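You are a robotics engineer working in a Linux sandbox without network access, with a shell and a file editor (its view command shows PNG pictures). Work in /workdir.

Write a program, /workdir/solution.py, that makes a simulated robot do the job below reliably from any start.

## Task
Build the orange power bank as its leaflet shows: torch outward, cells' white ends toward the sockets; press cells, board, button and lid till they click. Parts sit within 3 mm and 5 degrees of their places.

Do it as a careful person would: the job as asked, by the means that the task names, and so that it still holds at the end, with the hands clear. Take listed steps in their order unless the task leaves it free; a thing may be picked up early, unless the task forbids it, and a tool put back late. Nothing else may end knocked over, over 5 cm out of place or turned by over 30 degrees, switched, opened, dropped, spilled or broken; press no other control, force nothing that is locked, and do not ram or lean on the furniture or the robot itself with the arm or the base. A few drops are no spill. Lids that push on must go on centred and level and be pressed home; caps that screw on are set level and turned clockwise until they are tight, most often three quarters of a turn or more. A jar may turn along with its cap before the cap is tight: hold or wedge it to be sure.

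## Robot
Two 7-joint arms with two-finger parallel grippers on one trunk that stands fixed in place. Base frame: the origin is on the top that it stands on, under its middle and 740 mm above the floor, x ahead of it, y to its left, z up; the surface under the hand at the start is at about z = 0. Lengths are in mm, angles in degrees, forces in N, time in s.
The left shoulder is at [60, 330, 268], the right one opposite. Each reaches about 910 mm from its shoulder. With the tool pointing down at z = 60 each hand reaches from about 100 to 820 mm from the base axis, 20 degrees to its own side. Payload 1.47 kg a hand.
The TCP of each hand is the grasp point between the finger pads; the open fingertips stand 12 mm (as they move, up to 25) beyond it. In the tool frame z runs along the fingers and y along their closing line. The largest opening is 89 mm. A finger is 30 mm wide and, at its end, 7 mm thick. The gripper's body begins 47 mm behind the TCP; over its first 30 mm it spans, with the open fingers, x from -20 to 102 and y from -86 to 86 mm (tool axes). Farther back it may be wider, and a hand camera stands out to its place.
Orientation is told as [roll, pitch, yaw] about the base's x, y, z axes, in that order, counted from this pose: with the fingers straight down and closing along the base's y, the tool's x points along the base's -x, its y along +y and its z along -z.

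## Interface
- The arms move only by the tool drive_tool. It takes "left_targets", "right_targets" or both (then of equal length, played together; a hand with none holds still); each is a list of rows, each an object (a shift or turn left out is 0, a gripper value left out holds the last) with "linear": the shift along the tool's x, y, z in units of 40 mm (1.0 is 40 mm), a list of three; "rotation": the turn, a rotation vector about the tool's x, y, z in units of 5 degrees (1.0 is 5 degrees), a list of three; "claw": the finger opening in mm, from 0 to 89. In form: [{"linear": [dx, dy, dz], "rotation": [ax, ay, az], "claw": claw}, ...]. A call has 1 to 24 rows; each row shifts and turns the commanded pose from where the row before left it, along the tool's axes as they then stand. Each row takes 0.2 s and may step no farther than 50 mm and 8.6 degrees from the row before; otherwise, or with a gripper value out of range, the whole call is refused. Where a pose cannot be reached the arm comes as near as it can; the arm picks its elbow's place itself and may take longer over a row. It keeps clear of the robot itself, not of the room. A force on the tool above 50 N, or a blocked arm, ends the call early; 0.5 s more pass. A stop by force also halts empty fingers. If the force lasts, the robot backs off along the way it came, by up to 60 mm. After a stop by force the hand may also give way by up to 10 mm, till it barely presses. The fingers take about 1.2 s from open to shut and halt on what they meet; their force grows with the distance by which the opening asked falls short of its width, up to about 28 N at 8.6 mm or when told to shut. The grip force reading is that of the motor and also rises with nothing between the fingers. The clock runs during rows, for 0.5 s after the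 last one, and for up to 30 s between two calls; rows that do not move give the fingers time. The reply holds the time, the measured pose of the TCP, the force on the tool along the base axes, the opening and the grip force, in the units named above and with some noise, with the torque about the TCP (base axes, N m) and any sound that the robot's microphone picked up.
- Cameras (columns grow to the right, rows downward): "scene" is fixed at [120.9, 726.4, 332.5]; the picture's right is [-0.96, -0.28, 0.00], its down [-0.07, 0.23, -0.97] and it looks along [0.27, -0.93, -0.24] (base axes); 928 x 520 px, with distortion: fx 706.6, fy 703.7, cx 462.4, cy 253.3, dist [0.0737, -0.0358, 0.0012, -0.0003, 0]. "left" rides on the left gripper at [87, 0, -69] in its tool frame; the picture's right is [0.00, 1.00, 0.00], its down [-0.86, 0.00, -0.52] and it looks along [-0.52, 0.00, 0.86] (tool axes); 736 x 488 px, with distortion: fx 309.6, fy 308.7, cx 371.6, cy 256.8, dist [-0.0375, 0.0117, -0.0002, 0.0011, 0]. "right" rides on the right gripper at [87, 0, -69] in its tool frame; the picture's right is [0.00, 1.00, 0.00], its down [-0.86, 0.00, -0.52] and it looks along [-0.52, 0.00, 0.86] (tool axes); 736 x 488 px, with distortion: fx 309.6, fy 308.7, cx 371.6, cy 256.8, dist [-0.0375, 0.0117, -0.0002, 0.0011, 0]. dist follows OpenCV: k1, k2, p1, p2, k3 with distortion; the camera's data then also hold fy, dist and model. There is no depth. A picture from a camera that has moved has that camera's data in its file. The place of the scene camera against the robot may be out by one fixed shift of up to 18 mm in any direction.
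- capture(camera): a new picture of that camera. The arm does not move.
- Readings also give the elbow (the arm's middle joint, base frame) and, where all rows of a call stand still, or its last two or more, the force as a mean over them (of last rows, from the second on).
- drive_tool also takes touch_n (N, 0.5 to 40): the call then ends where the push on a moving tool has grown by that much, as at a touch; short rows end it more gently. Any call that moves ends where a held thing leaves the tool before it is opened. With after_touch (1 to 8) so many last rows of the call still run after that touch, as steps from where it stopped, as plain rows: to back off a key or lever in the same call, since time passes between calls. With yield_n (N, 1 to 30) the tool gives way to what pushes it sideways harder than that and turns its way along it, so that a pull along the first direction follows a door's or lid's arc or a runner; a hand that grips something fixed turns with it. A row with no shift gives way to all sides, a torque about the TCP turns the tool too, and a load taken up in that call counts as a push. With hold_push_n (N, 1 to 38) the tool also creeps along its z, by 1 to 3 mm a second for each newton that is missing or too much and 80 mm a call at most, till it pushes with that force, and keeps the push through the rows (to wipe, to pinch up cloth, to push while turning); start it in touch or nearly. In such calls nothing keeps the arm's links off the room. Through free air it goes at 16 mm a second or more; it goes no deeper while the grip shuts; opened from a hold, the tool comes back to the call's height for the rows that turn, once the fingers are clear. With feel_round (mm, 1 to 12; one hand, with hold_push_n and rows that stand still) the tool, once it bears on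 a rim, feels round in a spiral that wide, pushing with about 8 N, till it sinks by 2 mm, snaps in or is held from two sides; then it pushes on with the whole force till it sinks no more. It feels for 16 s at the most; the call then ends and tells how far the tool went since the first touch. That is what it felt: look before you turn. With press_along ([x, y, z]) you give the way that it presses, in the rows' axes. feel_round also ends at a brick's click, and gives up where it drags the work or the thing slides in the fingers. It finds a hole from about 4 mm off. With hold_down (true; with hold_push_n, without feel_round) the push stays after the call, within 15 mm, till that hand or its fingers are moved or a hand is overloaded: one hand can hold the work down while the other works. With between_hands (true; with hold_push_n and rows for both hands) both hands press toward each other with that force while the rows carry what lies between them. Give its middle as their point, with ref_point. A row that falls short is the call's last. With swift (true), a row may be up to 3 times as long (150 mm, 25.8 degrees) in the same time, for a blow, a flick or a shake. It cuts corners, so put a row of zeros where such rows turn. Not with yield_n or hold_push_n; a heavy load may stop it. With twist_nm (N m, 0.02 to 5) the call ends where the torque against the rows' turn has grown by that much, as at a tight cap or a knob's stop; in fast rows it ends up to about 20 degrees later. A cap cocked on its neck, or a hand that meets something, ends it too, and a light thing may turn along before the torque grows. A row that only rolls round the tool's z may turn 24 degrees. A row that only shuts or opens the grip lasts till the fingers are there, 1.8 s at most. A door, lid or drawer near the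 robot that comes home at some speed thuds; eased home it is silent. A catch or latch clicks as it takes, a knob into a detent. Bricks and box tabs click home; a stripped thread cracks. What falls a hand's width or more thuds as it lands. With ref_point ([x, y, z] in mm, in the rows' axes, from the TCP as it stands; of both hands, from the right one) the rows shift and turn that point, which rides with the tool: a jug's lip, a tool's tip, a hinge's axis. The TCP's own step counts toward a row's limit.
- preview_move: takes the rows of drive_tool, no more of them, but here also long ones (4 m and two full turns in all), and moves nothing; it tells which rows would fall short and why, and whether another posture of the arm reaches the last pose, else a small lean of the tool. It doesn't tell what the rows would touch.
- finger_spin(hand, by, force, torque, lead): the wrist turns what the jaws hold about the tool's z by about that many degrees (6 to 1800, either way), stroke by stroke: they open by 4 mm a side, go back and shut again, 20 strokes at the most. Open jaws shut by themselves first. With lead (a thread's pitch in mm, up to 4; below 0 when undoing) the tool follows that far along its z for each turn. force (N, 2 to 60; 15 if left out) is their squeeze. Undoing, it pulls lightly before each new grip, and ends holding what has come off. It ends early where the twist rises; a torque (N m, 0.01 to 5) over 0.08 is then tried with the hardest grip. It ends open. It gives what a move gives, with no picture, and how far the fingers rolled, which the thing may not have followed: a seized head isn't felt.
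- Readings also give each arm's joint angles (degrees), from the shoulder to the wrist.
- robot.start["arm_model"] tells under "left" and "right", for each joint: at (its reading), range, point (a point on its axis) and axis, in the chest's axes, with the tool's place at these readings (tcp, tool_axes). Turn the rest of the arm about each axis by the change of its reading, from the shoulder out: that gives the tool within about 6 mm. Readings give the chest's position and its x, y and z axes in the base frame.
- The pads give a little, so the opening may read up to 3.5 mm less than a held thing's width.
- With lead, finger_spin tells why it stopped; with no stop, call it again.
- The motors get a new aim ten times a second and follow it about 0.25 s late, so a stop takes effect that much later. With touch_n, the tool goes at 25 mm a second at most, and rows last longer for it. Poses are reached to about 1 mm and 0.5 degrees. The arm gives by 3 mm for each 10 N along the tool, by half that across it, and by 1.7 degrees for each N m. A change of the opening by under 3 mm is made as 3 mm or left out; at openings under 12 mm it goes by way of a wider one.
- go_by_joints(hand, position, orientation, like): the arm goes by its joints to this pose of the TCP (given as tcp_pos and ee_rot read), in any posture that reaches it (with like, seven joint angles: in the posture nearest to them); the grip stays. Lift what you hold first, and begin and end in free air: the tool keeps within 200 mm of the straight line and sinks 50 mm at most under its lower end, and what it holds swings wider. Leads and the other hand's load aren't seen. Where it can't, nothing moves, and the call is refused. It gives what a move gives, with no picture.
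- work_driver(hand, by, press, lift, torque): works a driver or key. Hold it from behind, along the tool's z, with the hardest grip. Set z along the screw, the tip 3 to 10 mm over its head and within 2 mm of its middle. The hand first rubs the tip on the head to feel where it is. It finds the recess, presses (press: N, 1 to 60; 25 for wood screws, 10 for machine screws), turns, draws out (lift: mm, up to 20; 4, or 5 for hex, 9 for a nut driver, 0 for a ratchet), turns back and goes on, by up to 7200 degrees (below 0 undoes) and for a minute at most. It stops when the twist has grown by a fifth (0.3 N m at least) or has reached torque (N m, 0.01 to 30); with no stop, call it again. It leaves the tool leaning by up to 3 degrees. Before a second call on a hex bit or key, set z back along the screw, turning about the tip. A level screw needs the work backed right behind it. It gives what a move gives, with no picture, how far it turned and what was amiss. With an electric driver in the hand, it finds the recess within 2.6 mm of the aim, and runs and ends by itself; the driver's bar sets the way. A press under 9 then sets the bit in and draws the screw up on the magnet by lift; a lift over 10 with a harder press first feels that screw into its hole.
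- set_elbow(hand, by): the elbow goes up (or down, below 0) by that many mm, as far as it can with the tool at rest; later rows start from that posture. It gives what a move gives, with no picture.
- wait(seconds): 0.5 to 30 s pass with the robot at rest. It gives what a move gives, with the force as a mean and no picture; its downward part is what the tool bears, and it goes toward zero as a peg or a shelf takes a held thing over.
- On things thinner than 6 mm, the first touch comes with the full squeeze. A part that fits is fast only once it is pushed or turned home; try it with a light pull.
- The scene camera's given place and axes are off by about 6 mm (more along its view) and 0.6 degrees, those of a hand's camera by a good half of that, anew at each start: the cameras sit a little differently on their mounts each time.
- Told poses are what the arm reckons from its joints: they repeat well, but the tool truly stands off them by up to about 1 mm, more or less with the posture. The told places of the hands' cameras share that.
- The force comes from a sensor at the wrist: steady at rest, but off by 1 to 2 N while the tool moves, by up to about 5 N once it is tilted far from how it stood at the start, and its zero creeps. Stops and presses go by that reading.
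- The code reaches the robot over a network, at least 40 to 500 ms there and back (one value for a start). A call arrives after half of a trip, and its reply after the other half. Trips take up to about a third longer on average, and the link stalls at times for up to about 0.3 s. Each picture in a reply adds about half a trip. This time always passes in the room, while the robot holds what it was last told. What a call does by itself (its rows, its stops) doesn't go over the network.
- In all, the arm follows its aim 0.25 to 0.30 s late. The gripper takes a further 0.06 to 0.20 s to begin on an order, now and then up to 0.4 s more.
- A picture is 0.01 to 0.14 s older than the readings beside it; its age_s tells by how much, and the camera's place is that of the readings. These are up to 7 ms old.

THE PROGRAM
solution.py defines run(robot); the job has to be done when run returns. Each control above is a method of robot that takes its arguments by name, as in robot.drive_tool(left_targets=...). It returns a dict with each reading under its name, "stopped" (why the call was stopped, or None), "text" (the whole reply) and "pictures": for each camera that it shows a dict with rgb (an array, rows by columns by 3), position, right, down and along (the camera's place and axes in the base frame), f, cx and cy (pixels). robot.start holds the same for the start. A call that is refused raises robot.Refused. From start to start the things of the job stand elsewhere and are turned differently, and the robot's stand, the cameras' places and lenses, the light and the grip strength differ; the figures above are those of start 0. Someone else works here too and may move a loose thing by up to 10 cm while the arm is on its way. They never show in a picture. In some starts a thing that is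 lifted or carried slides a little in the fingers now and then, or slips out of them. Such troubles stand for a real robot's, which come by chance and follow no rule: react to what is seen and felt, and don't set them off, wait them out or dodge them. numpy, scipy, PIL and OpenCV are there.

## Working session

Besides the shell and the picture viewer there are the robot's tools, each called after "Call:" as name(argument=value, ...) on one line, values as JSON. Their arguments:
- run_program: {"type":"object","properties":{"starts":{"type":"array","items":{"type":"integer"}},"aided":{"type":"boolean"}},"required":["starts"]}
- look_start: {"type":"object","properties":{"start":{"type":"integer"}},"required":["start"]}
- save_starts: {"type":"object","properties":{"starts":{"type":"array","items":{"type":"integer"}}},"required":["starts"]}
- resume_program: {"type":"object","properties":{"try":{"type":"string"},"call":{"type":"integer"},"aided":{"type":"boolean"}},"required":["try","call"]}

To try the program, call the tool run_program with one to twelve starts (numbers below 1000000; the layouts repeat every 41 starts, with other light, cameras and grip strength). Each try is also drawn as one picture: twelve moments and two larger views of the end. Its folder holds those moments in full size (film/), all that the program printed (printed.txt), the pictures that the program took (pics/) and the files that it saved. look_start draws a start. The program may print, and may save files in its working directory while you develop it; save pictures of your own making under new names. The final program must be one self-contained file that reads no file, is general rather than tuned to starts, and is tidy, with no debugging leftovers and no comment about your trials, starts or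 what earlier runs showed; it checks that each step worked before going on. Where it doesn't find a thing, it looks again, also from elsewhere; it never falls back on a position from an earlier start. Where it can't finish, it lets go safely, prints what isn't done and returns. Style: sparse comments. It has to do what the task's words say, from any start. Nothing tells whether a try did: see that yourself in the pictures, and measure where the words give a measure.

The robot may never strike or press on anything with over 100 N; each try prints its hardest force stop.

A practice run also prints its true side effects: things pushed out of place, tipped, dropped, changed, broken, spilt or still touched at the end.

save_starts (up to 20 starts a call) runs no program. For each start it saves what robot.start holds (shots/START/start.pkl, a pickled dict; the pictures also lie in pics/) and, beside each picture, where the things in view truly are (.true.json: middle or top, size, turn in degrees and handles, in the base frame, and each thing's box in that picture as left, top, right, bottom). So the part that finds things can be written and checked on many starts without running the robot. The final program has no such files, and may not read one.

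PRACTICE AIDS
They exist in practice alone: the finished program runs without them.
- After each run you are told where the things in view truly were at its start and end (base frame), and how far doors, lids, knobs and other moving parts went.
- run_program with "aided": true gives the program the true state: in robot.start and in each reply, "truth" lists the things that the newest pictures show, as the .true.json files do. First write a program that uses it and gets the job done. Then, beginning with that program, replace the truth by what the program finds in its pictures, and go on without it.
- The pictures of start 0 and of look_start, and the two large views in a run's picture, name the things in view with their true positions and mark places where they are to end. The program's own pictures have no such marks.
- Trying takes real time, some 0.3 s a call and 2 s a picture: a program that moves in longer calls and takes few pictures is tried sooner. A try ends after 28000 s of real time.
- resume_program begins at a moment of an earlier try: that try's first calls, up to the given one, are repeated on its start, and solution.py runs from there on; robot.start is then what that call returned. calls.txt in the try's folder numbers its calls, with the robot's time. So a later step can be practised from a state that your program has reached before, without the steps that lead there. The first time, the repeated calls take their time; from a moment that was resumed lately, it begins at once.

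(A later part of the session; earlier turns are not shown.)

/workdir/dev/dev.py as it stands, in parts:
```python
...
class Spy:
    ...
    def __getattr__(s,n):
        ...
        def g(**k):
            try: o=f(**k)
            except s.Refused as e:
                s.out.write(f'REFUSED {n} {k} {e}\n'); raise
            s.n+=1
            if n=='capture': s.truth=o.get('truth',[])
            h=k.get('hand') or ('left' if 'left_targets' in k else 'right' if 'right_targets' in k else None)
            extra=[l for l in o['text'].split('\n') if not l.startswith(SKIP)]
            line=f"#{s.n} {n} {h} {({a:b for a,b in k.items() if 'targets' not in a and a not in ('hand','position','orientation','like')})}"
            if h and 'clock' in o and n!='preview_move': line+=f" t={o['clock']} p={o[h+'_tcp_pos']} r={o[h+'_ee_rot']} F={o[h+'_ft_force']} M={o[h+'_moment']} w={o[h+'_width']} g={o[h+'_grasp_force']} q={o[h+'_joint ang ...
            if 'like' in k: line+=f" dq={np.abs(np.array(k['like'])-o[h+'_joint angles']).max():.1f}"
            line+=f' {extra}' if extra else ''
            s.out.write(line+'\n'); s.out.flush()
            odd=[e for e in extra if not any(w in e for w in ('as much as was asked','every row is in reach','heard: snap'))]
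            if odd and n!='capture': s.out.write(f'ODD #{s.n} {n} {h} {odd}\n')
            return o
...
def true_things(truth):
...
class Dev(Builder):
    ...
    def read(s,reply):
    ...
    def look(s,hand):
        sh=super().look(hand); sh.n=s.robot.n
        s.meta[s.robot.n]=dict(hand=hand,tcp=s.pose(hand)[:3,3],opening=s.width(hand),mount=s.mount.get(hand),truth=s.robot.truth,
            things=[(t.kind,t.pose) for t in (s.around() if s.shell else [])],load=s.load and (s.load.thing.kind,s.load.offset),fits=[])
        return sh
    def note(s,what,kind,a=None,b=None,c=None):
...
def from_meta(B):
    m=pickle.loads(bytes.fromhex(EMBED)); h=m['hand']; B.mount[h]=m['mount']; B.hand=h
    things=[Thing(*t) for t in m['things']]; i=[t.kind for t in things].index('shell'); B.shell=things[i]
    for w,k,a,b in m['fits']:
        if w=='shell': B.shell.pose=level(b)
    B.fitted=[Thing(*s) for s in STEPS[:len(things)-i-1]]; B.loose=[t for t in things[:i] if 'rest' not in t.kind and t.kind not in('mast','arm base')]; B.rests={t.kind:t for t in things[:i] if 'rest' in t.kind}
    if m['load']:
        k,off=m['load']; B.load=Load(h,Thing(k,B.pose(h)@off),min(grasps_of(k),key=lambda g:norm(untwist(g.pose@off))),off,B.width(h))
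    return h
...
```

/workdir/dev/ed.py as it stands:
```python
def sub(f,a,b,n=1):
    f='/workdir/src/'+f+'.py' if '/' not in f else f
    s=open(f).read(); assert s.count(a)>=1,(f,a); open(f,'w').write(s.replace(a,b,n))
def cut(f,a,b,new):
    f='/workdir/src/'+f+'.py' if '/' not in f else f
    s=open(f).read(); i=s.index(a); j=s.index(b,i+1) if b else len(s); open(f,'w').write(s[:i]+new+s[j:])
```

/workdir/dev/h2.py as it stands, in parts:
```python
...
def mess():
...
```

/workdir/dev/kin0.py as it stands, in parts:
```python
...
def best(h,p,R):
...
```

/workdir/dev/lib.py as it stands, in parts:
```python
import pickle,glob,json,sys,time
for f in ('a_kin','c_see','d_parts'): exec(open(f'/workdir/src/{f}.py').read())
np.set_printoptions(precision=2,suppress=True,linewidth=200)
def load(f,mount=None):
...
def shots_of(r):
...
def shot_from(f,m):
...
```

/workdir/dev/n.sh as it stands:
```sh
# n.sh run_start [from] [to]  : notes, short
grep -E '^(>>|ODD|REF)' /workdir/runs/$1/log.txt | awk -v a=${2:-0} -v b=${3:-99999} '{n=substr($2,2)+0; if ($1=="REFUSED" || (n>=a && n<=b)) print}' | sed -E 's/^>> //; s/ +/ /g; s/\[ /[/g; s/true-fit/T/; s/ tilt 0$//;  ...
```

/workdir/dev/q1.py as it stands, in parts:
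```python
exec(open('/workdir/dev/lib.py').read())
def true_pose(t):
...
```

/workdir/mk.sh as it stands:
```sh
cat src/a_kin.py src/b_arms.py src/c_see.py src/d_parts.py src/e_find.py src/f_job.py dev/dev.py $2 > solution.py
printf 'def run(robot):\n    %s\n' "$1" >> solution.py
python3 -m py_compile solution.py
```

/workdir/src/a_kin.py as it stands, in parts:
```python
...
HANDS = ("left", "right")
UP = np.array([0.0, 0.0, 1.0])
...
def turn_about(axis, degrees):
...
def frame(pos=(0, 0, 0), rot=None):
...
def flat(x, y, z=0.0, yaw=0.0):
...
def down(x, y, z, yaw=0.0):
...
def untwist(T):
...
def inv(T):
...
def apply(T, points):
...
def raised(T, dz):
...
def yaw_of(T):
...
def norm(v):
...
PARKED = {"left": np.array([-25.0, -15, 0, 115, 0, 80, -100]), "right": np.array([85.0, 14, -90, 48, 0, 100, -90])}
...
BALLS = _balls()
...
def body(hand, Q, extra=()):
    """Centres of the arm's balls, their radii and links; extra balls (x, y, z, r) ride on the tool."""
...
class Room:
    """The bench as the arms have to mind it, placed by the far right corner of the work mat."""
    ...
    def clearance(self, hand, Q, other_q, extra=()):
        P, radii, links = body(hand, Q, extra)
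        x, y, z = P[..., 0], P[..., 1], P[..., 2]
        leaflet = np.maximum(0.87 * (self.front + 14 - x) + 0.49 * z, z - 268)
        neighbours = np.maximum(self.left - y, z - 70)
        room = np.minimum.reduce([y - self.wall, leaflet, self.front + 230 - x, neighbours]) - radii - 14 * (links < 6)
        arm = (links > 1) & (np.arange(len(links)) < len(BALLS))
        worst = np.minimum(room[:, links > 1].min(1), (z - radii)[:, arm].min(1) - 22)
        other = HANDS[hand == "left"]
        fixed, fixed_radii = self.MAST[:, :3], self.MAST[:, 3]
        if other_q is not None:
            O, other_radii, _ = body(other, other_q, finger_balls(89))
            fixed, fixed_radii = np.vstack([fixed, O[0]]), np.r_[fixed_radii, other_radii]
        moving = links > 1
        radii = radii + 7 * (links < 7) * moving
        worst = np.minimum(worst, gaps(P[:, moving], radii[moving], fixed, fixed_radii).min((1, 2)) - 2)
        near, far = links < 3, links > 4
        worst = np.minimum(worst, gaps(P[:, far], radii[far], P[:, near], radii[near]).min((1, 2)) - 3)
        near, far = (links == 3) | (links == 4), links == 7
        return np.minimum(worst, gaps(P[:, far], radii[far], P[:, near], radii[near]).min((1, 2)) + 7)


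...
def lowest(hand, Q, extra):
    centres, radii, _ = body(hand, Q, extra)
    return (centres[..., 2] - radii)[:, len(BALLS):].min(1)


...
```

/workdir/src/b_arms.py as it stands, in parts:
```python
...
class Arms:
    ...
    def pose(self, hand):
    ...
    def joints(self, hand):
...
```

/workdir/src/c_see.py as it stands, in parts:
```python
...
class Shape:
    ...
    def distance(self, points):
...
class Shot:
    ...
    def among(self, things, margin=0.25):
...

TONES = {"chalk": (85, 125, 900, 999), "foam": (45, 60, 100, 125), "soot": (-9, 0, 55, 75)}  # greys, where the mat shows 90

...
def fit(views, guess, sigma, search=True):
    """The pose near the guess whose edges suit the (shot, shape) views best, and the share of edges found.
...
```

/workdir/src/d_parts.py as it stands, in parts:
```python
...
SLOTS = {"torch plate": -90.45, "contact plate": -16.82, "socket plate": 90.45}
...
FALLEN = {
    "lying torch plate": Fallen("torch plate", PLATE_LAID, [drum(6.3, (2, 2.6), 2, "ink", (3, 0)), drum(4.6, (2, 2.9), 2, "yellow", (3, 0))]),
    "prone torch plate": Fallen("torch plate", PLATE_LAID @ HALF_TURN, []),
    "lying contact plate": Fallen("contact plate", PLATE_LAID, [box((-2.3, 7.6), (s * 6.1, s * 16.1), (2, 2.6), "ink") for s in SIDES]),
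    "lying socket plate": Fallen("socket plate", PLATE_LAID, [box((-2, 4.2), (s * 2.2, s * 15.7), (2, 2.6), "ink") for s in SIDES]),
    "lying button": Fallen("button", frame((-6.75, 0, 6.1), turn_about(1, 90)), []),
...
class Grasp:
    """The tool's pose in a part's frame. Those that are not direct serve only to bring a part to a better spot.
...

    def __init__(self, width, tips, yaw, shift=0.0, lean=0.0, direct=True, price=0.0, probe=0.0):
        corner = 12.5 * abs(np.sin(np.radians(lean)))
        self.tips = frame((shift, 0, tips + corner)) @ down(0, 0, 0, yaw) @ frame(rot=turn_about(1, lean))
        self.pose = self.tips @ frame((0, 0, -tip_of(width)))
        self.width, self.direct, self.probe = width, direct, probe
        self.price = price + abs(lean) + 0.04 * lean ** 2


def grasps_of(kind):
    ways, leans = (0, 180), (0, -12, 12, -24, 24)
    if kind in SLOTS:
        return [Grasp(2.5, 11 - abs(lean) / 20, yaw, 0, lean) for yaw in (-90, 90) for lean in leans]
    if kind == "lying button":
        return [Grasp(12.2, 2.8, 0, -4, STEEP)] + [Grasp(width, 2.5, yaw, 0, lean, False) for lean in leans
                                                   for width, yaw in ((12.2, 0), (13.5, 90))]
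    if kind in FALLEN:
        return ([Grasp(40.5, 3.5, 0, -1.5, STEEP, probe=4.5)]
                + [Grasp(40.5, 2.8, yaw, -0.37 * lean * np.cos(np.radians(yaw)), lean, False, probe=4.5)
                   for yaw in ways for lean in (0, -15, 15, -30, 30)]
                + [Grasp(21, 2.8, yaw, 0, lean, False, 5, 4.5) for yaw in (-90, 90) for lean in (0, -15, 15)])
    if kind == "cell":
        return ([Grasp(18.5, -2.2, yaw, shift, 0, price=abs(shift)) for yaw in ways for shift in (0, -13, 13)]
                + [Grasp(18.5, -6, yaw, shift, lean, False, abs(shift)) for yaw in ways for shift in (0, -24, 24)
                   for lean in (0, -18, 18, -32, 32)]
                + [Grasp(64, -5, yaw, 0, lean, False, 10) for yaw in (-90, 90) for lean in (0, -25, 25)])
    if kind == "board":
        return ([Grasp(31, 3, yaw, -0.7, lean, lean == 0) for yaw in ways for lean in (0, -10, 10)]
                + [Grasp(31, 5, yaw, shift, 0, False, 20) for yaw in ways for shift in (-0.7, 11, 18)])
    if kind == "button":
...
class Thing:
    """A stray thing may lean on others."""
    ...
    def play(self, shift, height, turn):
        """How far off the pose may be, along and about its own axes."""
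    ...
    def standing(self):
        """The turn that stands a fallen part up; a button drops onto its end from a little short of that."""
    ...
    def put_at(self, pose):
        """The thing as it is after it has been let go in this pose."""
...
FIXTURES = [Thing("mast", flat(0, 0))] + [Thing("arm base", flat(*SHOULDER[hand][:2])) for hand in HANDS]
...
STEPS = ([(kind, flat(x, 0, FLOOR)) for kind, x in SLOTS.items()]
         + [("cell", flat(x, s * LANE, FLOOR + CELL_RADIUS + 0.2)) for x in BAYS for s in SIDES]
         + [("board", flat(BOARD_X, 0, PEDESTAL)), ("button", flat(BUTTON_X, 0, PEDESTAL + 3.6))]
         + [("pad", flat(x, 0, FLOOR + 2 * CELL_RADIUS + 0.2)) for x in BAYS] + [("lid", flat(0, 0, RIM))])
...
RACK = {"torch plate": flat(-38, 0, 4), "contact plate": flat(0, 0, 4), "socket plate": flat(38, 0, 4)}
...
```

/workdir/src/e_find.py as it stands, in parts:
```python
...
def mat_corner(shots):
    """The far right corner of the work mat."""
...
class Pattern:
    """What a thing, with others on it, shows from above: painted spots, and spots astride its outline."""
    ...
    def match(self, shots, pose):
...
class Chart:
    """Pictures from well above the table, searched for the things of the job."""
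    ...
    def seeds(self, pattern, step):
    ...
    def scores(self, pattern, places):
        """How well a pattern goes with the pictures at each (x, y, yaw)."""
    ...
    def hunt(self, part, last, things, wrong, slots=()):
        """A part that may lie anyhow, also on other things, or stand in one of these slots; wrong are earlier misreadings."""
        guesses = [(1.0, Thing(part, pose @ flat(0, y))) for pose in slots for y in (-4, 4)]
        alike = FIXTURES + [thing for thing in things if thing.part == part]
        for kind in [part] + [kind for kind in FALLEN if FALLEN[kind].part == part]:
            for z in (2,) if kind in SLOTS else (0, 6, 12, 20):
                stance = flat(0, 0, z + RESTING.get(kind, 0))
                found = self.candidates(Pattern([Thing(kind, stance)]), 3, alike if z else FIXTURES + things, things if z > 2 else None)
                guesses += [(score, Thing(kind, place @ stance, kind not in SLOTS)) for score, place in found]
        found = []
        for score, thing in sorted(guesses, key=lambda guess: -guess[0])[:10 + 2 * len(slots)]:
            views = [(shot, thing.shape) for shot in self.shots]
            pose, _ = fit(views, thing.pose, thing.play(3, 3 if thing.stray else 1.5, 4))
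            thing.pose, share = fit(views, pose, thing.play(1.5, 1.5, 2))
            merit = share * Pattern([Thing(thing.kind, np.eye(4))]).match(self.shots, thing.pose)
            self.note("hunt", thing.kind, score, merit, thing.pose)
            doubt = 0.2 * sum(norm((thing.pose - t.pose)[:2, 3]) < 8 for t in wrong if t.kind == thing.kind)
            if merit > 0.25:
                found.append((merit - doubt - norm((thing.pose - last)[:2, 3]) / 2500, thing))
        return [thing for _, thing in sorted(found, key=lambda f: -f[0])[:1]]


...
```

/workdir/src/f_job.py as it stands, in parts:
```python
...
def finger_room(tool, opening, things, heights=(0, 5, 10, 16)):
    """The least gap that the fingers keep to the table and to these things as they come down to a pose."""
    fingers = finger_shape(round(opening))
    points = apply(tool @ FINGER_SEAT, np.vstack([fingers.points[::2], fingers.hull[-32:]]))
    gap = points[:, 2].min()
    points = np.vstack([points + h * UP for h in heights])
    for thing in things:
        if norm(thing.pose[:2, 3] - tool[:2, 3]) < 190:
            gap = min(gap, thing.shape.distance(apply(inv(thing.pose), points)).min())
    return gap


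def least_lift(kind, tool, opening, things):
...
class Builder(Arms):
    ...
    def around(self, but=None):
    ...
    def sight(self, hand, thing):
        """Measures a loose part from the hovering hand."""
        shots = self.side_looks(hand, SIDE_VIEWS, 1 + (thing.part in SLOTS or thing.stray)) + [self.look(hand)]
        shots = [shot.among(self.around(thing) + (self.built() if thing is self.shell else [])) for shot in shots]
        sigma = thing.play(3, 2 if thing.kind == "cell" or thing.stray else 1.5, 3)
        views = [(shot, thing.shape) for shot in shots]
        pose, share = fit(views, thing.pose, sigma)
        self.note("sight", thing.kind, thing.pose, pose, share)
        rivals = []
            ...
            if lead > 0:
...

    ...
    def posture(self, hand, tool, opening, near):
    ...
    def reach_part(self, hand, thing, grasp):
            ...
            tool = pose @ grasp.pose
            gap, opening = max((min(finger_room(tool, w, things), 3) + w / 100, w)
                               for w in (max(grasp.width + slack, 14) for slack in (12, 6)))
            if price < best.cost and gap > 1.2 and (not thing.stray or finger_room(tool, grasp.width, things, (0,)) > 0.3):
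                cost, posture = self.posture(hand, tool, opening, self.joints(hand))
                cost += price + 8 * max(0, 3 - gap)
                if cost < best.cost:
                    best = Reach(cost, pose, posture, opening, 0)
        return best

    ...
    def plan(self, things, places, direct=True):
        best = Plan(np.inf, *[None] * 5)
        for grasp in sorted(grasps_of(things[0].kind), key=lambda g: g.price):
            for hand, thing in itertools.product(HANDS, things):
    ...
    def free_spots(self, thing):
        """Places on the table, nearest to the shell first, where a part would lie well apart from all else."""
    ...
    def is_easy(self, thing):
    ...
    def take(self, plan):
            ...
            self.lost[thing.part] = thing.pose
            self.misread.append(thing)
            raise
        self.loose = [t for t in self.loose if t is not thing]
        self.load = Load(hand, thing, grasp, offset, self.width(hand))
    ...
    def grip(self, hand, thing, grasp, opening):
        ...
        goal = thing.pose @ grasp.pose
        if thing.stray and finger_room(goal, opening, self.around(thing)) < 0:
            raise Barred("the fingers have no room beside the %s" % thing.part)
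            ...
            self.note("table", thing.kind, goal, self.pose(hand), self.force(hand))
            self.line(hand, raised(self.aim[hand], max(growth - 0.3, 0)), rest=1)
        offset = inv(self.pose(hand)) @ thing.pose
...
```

```bash
cd /workdir && sed -i 's/"chalk": (85, 125,/"chalk": (75, 110,/' src/c_see.py && cat > dev/h5.py <<'E'
exec(open('/workdir/dev/h2.py').read().split("if __name__")[0])
want={'040_start7':'pad','040_start54':'socket plate'}; ims=[]
for run,shots,room,T,drops in mess():
    if run not in want: continue
    part=want[run]; c=dict(drops)[part]; C=Chart([x.among(FIXTURES) for x in shots],room); C.note=lambda w,k,a,b,P:print(w,k,'%.2f %.2f'%(a,b),P[:3,3],'%.0f'%yaw_of(P))
    tr=min([t for k,t in T if k==part],key=lambda t:norm(t['centre']-c)); others=[true_things([t])[0][0] for k,t in T if t is not tr and norm(t['centre']-c)>2 and t['tilt']<5]
    th=true_things([tr])[0][0]; print(th.pose[:3,3],yaw_of(th.pose)); p=Pattern([Thing(part,flat(0,0,th.pose[2,3]))])
    print('score',C.scores(p,np.array([[*th.pose[:2,3],yaw_of(th.pose)]])),'seed dist',norm(C.seeds(p,5)[:,:2]-th.pose[:2,3]).min(),'match',Pattern([Thing(part,np.eye(4))]).match(C.shots,th.pose),'share',fit([(s,th.shape) for s in C.shots],th.pose,th.play(1,1,1))[1])
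    if part!='pad':
        R=[t for t in others if t.kind=='plate rest'][0].pose; C.hunt(part,th.pose,others,[],[R@RACK[part]])
    else: C.hunt(part,th.pose,others,[],[])
E
python3 dev/h5.py
```

```text
[ 146. -154.    0.] -162.0
score [0.56] seed dist 1.4142135623730951 match 0.9933774834437086 share 0.6496007991255688
hunt pad 0.85 0.65 [ 146.84 -154.61   -0.78] -162
hunt pad 0.84 0.67 [ 216.13 -292.21   -0.54] 105
hunt pad 0.77 0.47 [ 223.34 -307.87    8.11] -85
hunt pad 0.77 0.52 [ 213.97 -285.03   13.09] 102
hunt pad 0.63 0.19 [ 179.07 -144.01    8.99] 128
hunt pad 0.63 0.22 [ 178.42 -142.95   12.66] -23
hunt pad 0.61 0.16 [ 178.27 -141.61   22.9 ] 109
hunt pad 0.59 0.27 [ 200.71 -227.84    4.46] -77
hunt pad 0.59 0.22 [ 199.51 -259.14   11.92] -130
hunt pad 0.50 0.19 [ 203.26 -225.76   23.46] -75
[ 257. -332.    4.] -89.0
score [0.96] seed dist 2.23606797749979 match 0.9900990099009902 share 0.5773547988077159
hunt socket plate 1.00 0.43 [ 256.46 -333.15    7.8 ] -89
hunt socket plate 1.00 0.44 [ 256.53 -333.26    7.69] -89
hunt socket plate 0.97 0.63 [ 256.32 -333.     -1.09] -88
hunt lying socket plate 0.80 0.44 [ 254.73 -336.12    4.58] 94
hunt lying socket plate 0.70 0.42 [ 256.71 -329.06   12.82] 91
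hunt socket plate 0.64 0.21 [  51.3  -465.96    1.27] 90
hunt lying socket plate 0.64 0.53 [ 257.34 -328.04   17.38] 88
hunt socket plate 0.59 0.49 [ 256.42 -332.62    1.29] 87
```

```bash
cd /workdir && python3 - <<'E'
exec(open('/workdir/dev/ed.py').read())
sub('e_find','for z in (2,) if kind in SLOTS','for z in (0, 4) if kind in SLOTS')
sub('e_find','things if z > 2 else None)','things if z > 4 else None)')
cut('e_find','''            pose, _ = fit(views, thing.pose, thing.play(3, 3 if''','''            self.note("hunt"''','''            for shift in (3, 1.5):
                thing.pose, share = fit(views, thing.pose, thing.play(shift, shift if thing.stray else 0.3, 1.3 * shift))
            pattern = Pattern([Thing(thing.kind, np.eye(4))])
            free = np.all([t.shape.distance(apply(inv(t.pose) @ thing.pose, pattern.spots)) > -0.5 for t in things], 0)
            merit = share * pattern.match(self.shots, thing.pose) * free.mean()
''')
sub('f_job','''        sigma = thing.play(3, 2 if''','''        sigma = thing.play(3, 2 if''')
E
(python3 dev/h2.py - 0 1 2 6 > /tmp/a.txt 2>&1 & python3 dev/h2.py - 7 9 54 8 10 > /tmp/b.txt 2>&1; wait); cat /tmp/a.txt /tmp/b.txt | sed 's/ tilt / t/g; s/start//' | grep -v " OK "
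sh mk.sh 'attempt(Dev(robot),drops=(0,1,2),until=3)'
```

```text
0 contact plate z 9.0 t102 3s BAD | good - | bad -
0 board z 12.0 t23 2s BAD | good - | bad -
1 button z 7.0 t180 1s BAD | good - | bad -
7 torch plate z 15.0 t5 57s BAD | good - | bad 1.00 prone t d390.2 t19
7 socket plate z 14.0 t0 15s BAD | good - | bad -
9 board z 15.0 t0 0s BAD | good - | bad -
54 pad z 2.0 t0 13s BAD | good - | bad 1.00 pad d161.0 t24
```

Call:
run_program(starts=[2,0], aided=true)

```text
start 2: the program ran to its end; ended at 2659 s after 1759 calls; force stops 1, the hardest at 50 N; side effects: none; picture: runs/041_start2/film.png
truly, at the start (base frame, mm): orange bank shell middle [125.0, -162.0, 6.0], turned -100.0 degrees; white torch plate middle [257.0, -269.0, 15.0], turned -96.0 degrees; blue contact plate middle [253.0, -307.0, 15.0], turned -96.0 degrees; black socket plate middle [249.0, -345.0, 15.0], turned -96.0 degrees; grey foam pad middle [359.0, -370.0, 15.0], turned -95.0 degrees; grey foam pad middle [421.0, -376.0, 15.0], turned -95.0 degrees; green battery cell middle [419.0, -67.0, 9.0], turned 85.0 degrees; green battery cell middle [155.0, 92.0, 9.0], turned -54.0 degrees; green battery cell middle [248.0, -189.0, 9.0], turned 109.0 degrees; green battery cell middle [308.0, -117.0, 9.0], turned -85.0 degrees; red power board middle [435.0, -191.0, 17.0], turned -71.0 degrees; yellow push button middle [371.0, -277.0, 7.0], turned -64.0 degrees; orange bank lid middle [453.0, 148.0, 7.0], turned 15.0 degrees; leaflet middle [619.0, -130.0, 133.0], turned -90.0 degrees; foam pad rest middle [390.0, -373.0, 7.0], turned -95.0 degrees; white cell rest middle [305.0, 45.0, 3.0], turned -90.0 degrees
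truly, at the end (base frame, mm): orange bank shell middle [144.0, -143.0, 6.0], turned -85.0 degrees; white torch plate middle [200.0, -97.0, 1.0], turned 139.0 degrees; blue contact plate middle [253.0, -307.0, 15.0], turned -96.0 degrees; black socket plate middle [249.0, -345.0, 15.0], turned -96.0 degrees; grey foam pad middle [359.0, -370.0, 15.0], turned -95.0 degrees; grey foam pad middle [421.0, -376.0, 15.0], turned -95.0 degrees; green battery cell middle [419.0, -67.0, 9.0], turned 85.0 degrees; green battery cell middle [155.0, 92.0, 9.0], turned -54.0 degrees; green battery cell middle [248.0, -189.0, 9.0], turned 109.0 degrees; green battery cell middle [308.0, -117.0, 9.0], turned -85.0 degrees; red power board middle [435.0, -191.0, 17.0], turned -71.0 degrees; yellow push button middle [371.0, -277.0, 7.0], turned -64.0 degrees; orange bank lid middle [453.0, 148.0, 7.0], turned 15.0 degrees; white cell rest middle [305.0, 45.0, 3.0], turned -90.0 degrees; grey plate rest middle [253.0, -307.0, 5.0], turned -96.0 degrees; power board rest middle [435.0, -190.0, 7.0], turned -71.0 degrees
TROUBLE the torch plate cannot be brought to its place

start 0: the program ran to its end; ended at 672 s after 237 calls; force stops 0; side effects: none; picture: runs/041_start0/film.png
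truly, at the start (base frame, mm): orange bank shell middle [265.0, -91.0, 6.0], turned -22.0 degrees; white torch plate middle [197.0, -272.0, 15.0], turned -84.0 degrees; blue contact plate middle [200.0, -310.0, 15.0], turned -84.0 degrees; black socket plate middle [204.0, -348.0, 15.0], turned -84.0 degrees; grey foam pad middle [414.0, -305.0, 15.0], turned -90.0 degrees; grey foam pad middle [476.0, -305.0, 15.0], turned -90.0 degrees; green battery cell middle [274.0, 172.0, 9.0], turned -159.0 degrees; green battery cell middle [124.0, -39.0, 9.0], turned 173.0 degrees; green battery cell middle [203.0, -30.0, 9.0], turned -18.0 degrees; green battery cell middle [360.0, 73.0, 9.0], turned -111.0 degrees; red power board middle [299.0, -207.0, 17.0], turned -82.0 degrees; yellow push button middle [342.0, -270.0, 7.0], turned -123.0 degrees; orange bank lid middle [449.0, -82.0, 7.0], turned -71.0 degrees; foam pad rest middle [445.0, -305.0, 7.0], turned -90.0 degrees; power board rest middle [299.0, -206.0, 7.0], turned -82.0 degrees; leaflet middle [615.0, -147.0, 133.0], turned -91.0 degrees
truly, at the end (base frame, mm): orange bank shell middle [265.0, -91.0, 6.0], turned -22.0 degrees; white torch plate middle [203.0, -284.0, 10.0], turned 96.0 degrees; blue contact plate middle [200.0, -310.0, 15.0], turned -84.0 degrees; black socket plate middle [204.0, -348.0, 15.0], turned -84.0 degrees; grey foam pad middle [414.0, -305.0, 15.0], turned -90.0 degrees; grey foam pad middle [476.0, -305.0, 15.0], turned -90.0 degrees; green battery cell middle [274.0, 172.0, 9.0], turned -159.0 degrees; green battery cell middle [124.0, -39.0, 9.0], turned 173.0 degrees; green battery cell middle [203.0, -30.0, 9.0], turned -18.0 degrees; green battery cell middle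 [360.0, 73.0, 9.0], turned -111.0 degrees; red power board middle [299.0, -207.0, 17.0], turned -82.0 degrees; yellow push button middle [342.0, -270.0, 7.0], turned -123.0 degrees; orange bank lid middle [449.0, -82.0, 7.0], turned -71.0 degrees; foam pad rest middle [445.0, -305.0, 7.0], turned -90.0 degrees; power board rest middle [299.0, -206.0, 7.0], turned -82.0 degrees; grey plate rest middle [200.0, -310.0, 5.0], turned -84.0 degrees
TROUBLE the torch plate cannot be brought to its place
```

```bash
cd /workdir && W=150 sh dev/n.sh 041_start2 | grep -v "would fall short" | uniq -c -f1 | cut -c6- | head -60; echo; W=150 sh dev/n.sh 041_start0 | uniq -c -f1 | cut -c6- | head -24; grep hunt runs/041_start0/log.txt | head -14
```

```text
 1 #12 calibrated left 0.97 [-2.23 -1.39 2.37 0.1 0.12 0.11]
 1 #22 stock 3 1 {}
 1 #22 plan shell 20 20 15 left cost 44 price 30 [124.37 -162.09] lift 0.0
 1 #32 sight shell [-0.71 0.88 0.67 0 0 0.01] 0.94 | T [-0.4 -0.5 -0.7] 0
 1 #35 shut shell [-0.46 0.32 0.34 -0.1 0 -0.13] (46.3, 27.8, ([0 , 0.3, 0.1])) 
 1 #42 down shell [0.7 -0.36 -0.78 -0.1 -0.1 0.07] -4 
 1 #45 plan torch plate left cost 62 price 0 [256.88 -269.47] lift 0.0
 1 #60 sight torch plate [-0.07 0.38 -0.05 0 0 0.02] 0.95 | T [-0.3 0.4 -0.1] 0
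 1 #60 lens 0.18402739 -0.015883747
 1 #63 shut torch plate [-0.1 -0.33 0.1 0.1 0 0.09] (2.4, 24.1, ([-0.1, 0.3, -0.1])) 
 1 #67 DROP torch plate way 0.71 [159. -144. 136.] ([66.0, -161.0, 1.0], 90)
 1 #67 again the torch plate slipped out of the fingers
 1 #85 stock 5 1 {}
 1 #85 plan relay left cost 64 price 5 [66.96 -161.65] lift 0.0
 1 #100 sight lying torch plate [0.35 -0.03 0.18 2. -2.71 -0.26] 0.96 | T [-0.9 0.3 -0.5] 134 tilt 90
 1 #100 way lying torch plate 1.95 [(-0.5)]
 1 #103 table lying torch plate [-0.53 -0.17 3.37 0.08 0.05 0.11] [0 -0.4 0.2] 
 1 #105 shut lying torch plate [0.41 0.73 2.77 -0.02 0.05 0.11] (21.1, 22.4, ([0.3, -0.6, 1.5])) 
 1 #113 down lying torch plate [0.42 -0.11 -1.13 0.1 -0.1 -0.16] -4 
20 #116 plan relay up none
 1 #116 plan relay left cost 30 price 0 [200 -96.] lift 0.0
 1 #131 sight lying torch plate [-0.14 0.73 -0.32 0 0 0.04] 0.99 | T [0.2 0.3 0.3] 134 tilt 90
 1 #131 way lying torch plate 1.98 [(-0.39)]
 1 #134 table lying torch plate [0.28 0.24 3.48 0 -0.2 0.08] [0.1 0 0.4] 
 1 #136 shut lying torch plate [0.18 0.23 2.08 0 -0.2 0.08] (40.5, 23.8, ([0.3, -0.6, 1.7])) 
 1 #143 down lying torch plate [0.45 0.55 -0.38 0 -0.2 0.04] -4 
20 #146 plan relay up none
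 1 #146 plan relay left cost 28 price 0 [200 -96.] lift 0.0
 1 #161 sight lying torch plate [0.48 -0.69 0 0 0 -0.18] 0.97 | T [-0.5 -0.4 0 ] 134 tilt 90
 1 #161 way lying torch plate 1.96 [(-0.38)]
 1 #164 table lying torch plate [0.25 0.17 3.79 0 -0.2 -0.14] [0.1 0 0.6] 
 1 #166 shut lying torch plate [0.04 0.35 2.29 0 -0.2 -0.14] (40.5, 22.2, ([0 , -0.9, 2. ])) 
 1 #173 down lying torch plate [0.18 0.43 -0.5 0 -0.2 0.04] -4 
20 #176 plan relay up none
 1 #176 plan relay left cost 28 price 0 [200 -96.] lift 0.0
 1 #191 sight lying torch plate [0.29 -0.66 0.11 0 0 -0.29] 0.98 | T [-0.3 -0.4 -0.1] 134 tilt 90
 1 #191 way lying torch plate 1.97 [(-0.41)]
 1 #194 table lying torch plate [-0.56 0.13 3.81 0 -0.2 -0.26] [0 -0.2 0.6] 
 1 #196 shut lying torch plate [-0.07 0.27 2.11 0 -0.2 -0.26] (40.5, 22.3, ([0.6, 0.2, 2.8])) 
 1 #203 down lying torch plate [0.08 0.68 -0.51 0 -0.2 0.04] -4 
20 #206 plan relay up none
 1 #206 plan relay left cost 28 price 0 [200 -96.] lift 0.0
 1 #221 sight lying torch plate [-0.01 -0.82 -0.09 0 0 -0.17] 0.99 | T [-0.1 -0.2 0.1] 134 tilt 90
 1 #221 way lying torch plate 1.98 [(-0.4)]
 1 #224 table lying torch plate [0.35 -0.09 3.91 0 -0.2 -0.13] [0.2 -0.4 0.8] 
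 1 #226 shut lying torch plate [0.32 0.31 2.11 0 -0.2 -0.13] (40.5, 22.3, ([0.3, 0.2, 2.4])) 
 1 #233 down lying torch plate [0.16 0.73 -0.51 0 -0.2 0.04] -4 
 1 #236 again the torch plate cannot be brought to its place
 1 #254 stock 5 1 {}
 1 #254 plan relay left cost 38 price 0 [200.1 -97.24] lift 0.0
 1 #269 sight lying torch plate [-0.22 0.28 -1.44 -0.1 3.18 0.2 ] 0.99 | T [0.1 0 0.2] 134 tilt 90
 1 #269 way lying torch plate 1.98 [(-0.39)]
 1 #272 table lying torch plate [0.21 -0.06 3.4 -0.11 0.09 0.02] [0.1 -0.3 0.9] 
 1 #274 shut lying torch plate [0.38 0.16 1.7 -0.01 0.09 0.02] (40.5, 27.5, ([0.1, -0.5, 0.2])) 
 1 #281 down lying torch plate [0.1 0.62 -0.7 -0.1 0.1 -0.04] -4 
20 #284 plan relay up none
 1 #284 plan relay left cost 27 price 0 [200 -96.] lift 0.0
 1 #299 sight lying torch plate [0.05 -0.63 -0.17 0 0 0.05] 0.99 | T [-0.1 -0.4 0.2] 134 tilt 90
 1 #299 way lying torch plate 1.98 [(-0.39)]
 1 #302 table lying torch plate [-0.01 0.18 3.83 -0.1 0.1 0 ] [0.7 -0.7 0.2] 

 1 #11 calibrated left 0.99 [-5.56 2.42 4.33 0.29 0.09 -0.51]
 1 #20 stock 3 1 {}
 1 #20 plan torch plate left cost 69 price 0 [197.57 -271.41] lift 0.0
 1 #35 sight torch plate [0.51 -0.44 1.64 0 0 -0.58] 0.94 | T [-0.2 0 -1.7] 0
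 1 #35 lens 0.22605646 0.035681922
 1 #38 shut torch plate [0.11 0.06 0.67 0.1 -0.1 -0.03] (2.4, 24.9, ([-0.1, 0.2, 0.3])) 
 1 #42 DROP torch plate pick [197. -272. 71.] ([203.0, -284.0, 10.0], 101)
 1 #42 again the torch plate slipped out of the fingers
 1 #55 calibrated right 0.99 [5.1 1.76 -6.86 0 -0.17 -0.19]
 1 #75 stock 6 1 {}
20 #75 plan relay none
 1 #75 again the torch plate cannot be brought to its place
 1 #93 stock 6 1 {}
20 #93 plan relay none
 1 #93 again the torch plate cannot be brought to its place
 1 #111 stock 6 1 {}
20 #111 plan relay none
 1 #111 again the torch plate cannot be brought to its place
 1 #129 stock 6 1 {}
20 #129 plan relay none
 1 #129 again the torch plate cannot be brought to its place
 1 #147 stock 6 1 {}
20 #147 plan relay none
 1 #147 again the torch plate cannot be brought to its place
   hunt torch plate 1.00 0.24 [ 190.84 -277.48    4.39]
   hunt torch plate 1.00 0.21 [ 198.65 -269.95    5.44]
   hunt torch plate 1.00 0.15 [174.22 -57.18   2.58]
   hunt torch plate 1.00 0.15 [174.58 -56.44   2.86]
   hunt lying torch plate 1.00 0.95 [ 202.38 -283.1     8.36]
   hunt lying torch plate 0.98 0.95 [ 202.38 -283.1     8.36]
   hunt torch plate 0.94 0.19 [186.16  77.2    3.98]
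   hunt torch plate 0.93 0.16 [508.4  249.2    3.51]
   hunt torch plate 0.93 0.16 [511.28 253.31  -0.35]
   hunt torch plate 0.92 0.51 [523.32 280.04   3.95]
   hunt torch plate 0.92 0.53 [526.16 282.47  -0.02]
   hunt prone torch plate 0.91 0.86 [ 202.36 -283.08    8.31]
   hunt torch plate 0.91 0.00 [270.15 125.76  -0.03]
   hunt prone torch plate 0.89 0.86 [ 202.36 -283.08    8.31]
```

```bash
cd /workdir && grep -B2 "force" runs/041_start2/log.txt | grep -E "^ODD|^#" | grep -B2 ODD | cut -c1-250 | head; cat > dev/off.py <<'E'
exec(open('/workdir/dev/lib.py').read())
for f in ('b_arms','e_find','f_job'): exec(open(f'/workdir/src/{f}.py').read())
def offline(run,n):
    m=pickle.load(open('/workdir/runs/%s/meta.pkl'%run,'rb')); m=m[max(k for k in m if k<=n)]
    B=Builder.__new__(Builder); things=[Thing(*t) for t in m['things']]; i=[t.kind for t in things].index('shell'); B.shell=things[i]
    B.fitted=[Thing(*s) for s in STEPS[:len(things)-i-1]]; B.loose=[t for t in things[:i] if 'rest' not in t.kind and t.kind not in('mast','arm base')]; B.rests={t.kind:t for t in things[:i] if 'rest' in t.kind}
    B.todo=STEPS[len(B.fitted):]; B.barred=[]; B.hand=m['hand']; B.load=None; B.note=lambda *a:None
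    B.state={h+'_joint angles':PARKED[h] for h in HANDS}
    if 'room' in m: B.room=Room(m['room'])
    else: S=shots_of(run); B.room=Room(np.array(mat_corner([shot_from(*S[k]) for k in S if S[k][1]['opening']<5][:3]))-[5,0])
    return B
E
sed -i 's/^        s.meta\[s.robot.n\]=dict(hand=hand,/        s.meta[s.robot.n]=dict(room=(s.room.front,s.room.mat_right),hand=hand,/' dev/dev.py
python3 - <<'E'
exec(open('/workdir/dev/off.py').read())
B=offline('041_start2',161); t=[t for t in B.loose if t.kind in FALLEN][0]; g=grasps_of(t.kind)[0]
print([B.reach_part(h,t,g).cost for h in HANDS])
for poses in itertools.islice(B.free_spots(t),0,9,3):
    for p in poses:
        P=p@t.standing(); tool=P@g.pose
        print(p[:2,3],'room',finger_room(tool,45,B.around(t),(0,3)).round(2),[B.posture(h,tool,45,None)[0] for h in HANDS],B.is_easy(t.put_at(P)))
B=offline('041_start0',90); t=[t for t in B.loose if t.kind in FALLEN][0]; t.stray=True; print(untwist(inv(B.rests['plate rest'].pose)@t.pose))
for g in grasps_of(t.kind):
    tool=t.pose@g.pose; print(g.width,g.price,[finger_room(tool,w,B.around(t)).round(1) for w in (g.width+12,g.width+6)],finger_room(tool,g.width,B.around(t),(0,)).round(1),[round(B.posture(h,tool,45,None)[0],0) for h in HANDS])
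E
```

```text
#733 drive_tool left {} t=1107.9 p=[200.6, -96.5, 23.9] r=[-0.1, 0.1, -175.6] F=[0.6, 0.5, -0.2] M=[-0.07, 0.06, 0.0] w=52.4 g=0.0 q=[73.0, 17.6, -1.2, 133.1, 0.5, 29.4, 75.9]
#734 drive_tool left {} t=1109.4 p=[200.8, -96.6, 24.5] r=[-0.3, 0.1, -175.6] F=[0.6, 0.6, 0.4] M=[-0.08, 0.08, 0.0] w=40.5 g=26.9 q=[73.0, 17.5, -1.2, 133.0, 0.5, 29.7, 75.9] ['stopped in row 2 (left hand): the force on the tool passed its limit at 
ODD #734 drive_tool left ['stopped in row 2 (left hand): the force on the tool passed its limit at 50 N (the readings are from after the stop); the commanded pose is now the measured one']
[np.float64(54.1294837172576), np.float64(60.297516003946114)]
[200. -96.] room 1.0 [inf, inf] True
[200. -96.] room 2.13 [inf, inf] True
[ 225. -171.] room 2.13 [inf, inf] True
[ 225. -171.] room 2.13 [inf, inf] True
[ 225. -171.] room 2.13 [inf, inf] True
[ 225. -171.] room 2.13 [inf, inf] True
[ 225. -196.] room 2.13 [inf, inf] True
[ 225. -196.] room 2.13 [inf, inf] True
[ 225. -196.] room 2.13 [inf, inf] True
[ 225. -196.] room 2.13 [inf, inf] True
[-26.14   5.45   8.36  -5.36   8.23 -35.59]
40.5 186.96 [np.float64(-8.3), np.float64(-5.4)] -2.7 [inf, inf]
40.5 0.0 [np.float64(-1.6), np.float64(-2.3)] -3.0 [np.float64(4.0), np.float64(45.0)]
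40.5 24.0 [np.float64(-0.1), np.float64(-0.8)] -1.1 [np.float64(2.0), np.float64(38.0)]
40.5 24.0 [np.float64(-0.1), np.float64(-1.3)] -1.4 [inf, inf]
40.5 66.0 [np.float64(-0.3), np.float64(-0.5)] -1.2 [np.float64(14.0), np.float64(24.0)]
40.5 66.0 [np.float64(0.5), np.float64(-0.7)] -1.0 [inf, inf]
40.5 0.0 [np.float64(-1.8), np.float64(-2.5)] -3.3 [np.float64(12.0), np.float64(53.0)]
40.5 24.0 [np.float64(-0.6), np.float64(-1.3)] -1.8 [inf, inf]
40.5 24.0 [np.float64(-0.4), np.float64(-1.1)] -0.6 [np.float64(4.0), np.float64(40.0)]
40.5 66.0 [np.float64(0.2), np.float64(-0.7)] -0.5 [inf, inf]
40.5 66.0 [np.float64(0.2), np.float64(-0.7)] -0.9 [np.float64(2.0), np.float64(16.0)]
21 5.0 [np.float64(-2.1), np.float64(-2.1)] -1.2 [np.float64(3.0), np.float64(42.0)]
21 29.0 [np.float64(-2.4), np.float64(-2.4)] -1.1 [inf, np.float64(34.0)]
21 29.0 [np.float64(-1.0), np.float64(-1.2)] -0.6 [inf, np.float64(163.0)]
21 5.0 [np.float64(-1.7), np.float64(-1.7)] -1.1 [np.float64(32.0), np.float64(74.0)]
21 29.0 [np.float64(-0.9), np.float64(-1.2)] -0.2 [inf, np.float64(146.0)]
21 29.0 [np.float64(-2.0), np.float64(-2.0)] -1.2 [inf, np.float64(48.0)]
```

```bash
cd /workdir && python3 - <<'E'
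exec(open('/workdir/dev/ed.py').read())
sub('a_kin','''(z - radii)[:, arm].min(1) - 22)''','''(z - radii - 12 * (links < 7))[:, arm].min(1) - 10)''')
sub('a_kin','''    centres, radii, _ = body(hand, Q, extra)
    return (centres[..., 2] - radii)[:, len(BALLS):].min(1)''','''    centres, radii, links = body(hand, Q, extra)
    return (centres[..., 2] - radii)[:, links == 7].min(1)''')
sub('f_job','''    gap = points[:, 2].min()
    points = np.vstack([points + h * UP for h in heights])
    for thing in things:
        if norm(thing.pose[:2, 3] - tool[:2, 3]) < 190:
            gap = min(gap, thing.shape.distance(apply(inv(thing.pose), points)).min())
    return gap''','''    gap = points[:, 2].min()
    balls = BALLS[BALLS[:, 0] == 7]
    points = np.vstack([points + h * UP for h in heights] + [apply(tool, balls[:, 1:4])])
    radii = np.r_[np.zeros(len(points) - len(balls)), balls[:, 4] + 2]
    for thing in things:
        if norm(thing.pose[:2, 3] - tool[:2, 3]) < 240:
            gap = min(gap, (thing.shape.distance(apply(inv(thing.pose), points)) - radii).min())
    return gap''')
sub('d_parts','''direct=True, price=0.0, probe=0.0):''','''direct=True, price=0.0, probe=0.0, aside=0.0):''')
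sub('d_parts','''@ down(0, 0, 0, yaw) @ frame(rot=turn_about(1, lean))''','''@ down(0, 0, 0, yaw) @ frame((aside, 0, 0), turn_about(1, lean))''')
cut('d_parts','''                + [Grasp(40.5, 2.8, yaw''','''    if kind == "cell":''','''                + [Grasp(width, 2.8, yaw + way, 0, lean, False, abs(aside), 4.5, aside + 12.5 * np.sign(lean))
                   for width, yaw, reach in ((40.5, 0, 6), (21, 90, 14)) for way in ways
                   for lean in (0, -15, 15, -30, 30, 45) for aside in (0, -reach, reach)])
''')
cut('f_job','''            gap, opening = max((min(finger_room''','''                if cost < best.cost:''','''            gap, opening = max((min(finger_room(tool, w, things), 3) + w / 100, w)
                               for w in (max(grasp.width + slack, 14) for slack in ((7,) if grasp.probe else (12, 6))))
            gap = min(gap, finger_room(tool, grasp.width, things, (0,)) + 1) if thing.stray else gap
            if price < best.cost and gap > 1.2 - 0.3 * grasp.probe:
                cost, posture = self.posture(hand, tool, opening, self.joints(hand))
                cost += price + 8 * max(0, 3 - gap) + 80 * max(0, 1.2 - gap)
''')
sub('f_job','finger_room(goal, opening, self.around(thing)) < 0:','finger_room(goal, opening, self.around(thing)) < -0.25 * grasp.probe:')
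sub('f_job','raised(self.aim[hand], max(growth - 0.3, 0)), rest=1)','raised(self.aim[hand], growth + 0.15), rest=1)')
sub('f_job','''            self.misread.append(thing)
''','''            self.misread.append(thing)
            self.barred += [(hand, thing.pose @ grasp.pose)] * thing.stray
''')
sub('f_job','''        for grasp in sorted(grasps_of(things[0].kind), key=lambda g: g.price):''','''        for grasp in sorted(grasps_of(things[0].kind), key=lambda g: g.price) if places else ():''')
E
python3 - <<'E'
exec(open('/workdir/dev/off.py').read())
B=offline('041_start2',161); t=[t for t in B.loose if t.kind in FALLEN][0]; g=grasps_of(t.kind)[0]
print([B.reach_part(h,t,g).cost for h in HANDS])
for poses in itertools.islice(B.free_spots(t),0,9,3):
    for p in poses:
        P=p@t.standing(); tool=P@g.pose
        print(p[:2,3],'room',finger_room(tool,45,B.around(t),(0,3)).round(2),[round(float(B.posture(h,tool,45,None)[0]),0) for h in HANDS],B.is_easy(t.put_at(P)))
B=offline('041_start0',90); t=[t for t in B.loose if t.kind in FALLEN][0]; t.stray=True; t0=time.time()
print(sorted([(round(float(B.reach_part(h,t,g).cost+g.price),0),g.width,float(g.price),h) for g in grasps_of(t.kind) for h in HANDS])[:6],time.time()-t0)
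E
```

```text
[np.float64(32.06404948930904), np.float64(38.232738609041064)]
[200. -96.] room 1.0 [63.0, 92.0] True
[200. -96.] room 2.13 [38.0, 40.0] True
[ 225. -171.] room 2.13 [55.0, 40.0] True
[ 225. -171.] room -6.23 [36.0, inf] True
[ 225. -171.] room 2.13 [53.0, 132.0] True
[ 225. -171.] room 2.13 [37.0, 44.0] True
[ 225. -196.] room 2.13 [56.0, 40.0] True
[ 225. -196.] room -6.18 [67.0, 96.0] True
[ 225. -196.] room 2.13 [63.0, inf] True
[ 225. -196.] room 2.13 [38.0, 38.0] True
[(48.0, 21, 14.0, 'left'), (58.0, 21, 38.0, 'left'), (68.0, 21, 14.0, 'left'), (86.0, 21, 38.0, 'left'), (88.0, 40.5, 30.0, 'left'), (90.0, 40.5, 30.0, 'left')] 0.954054594039917
```

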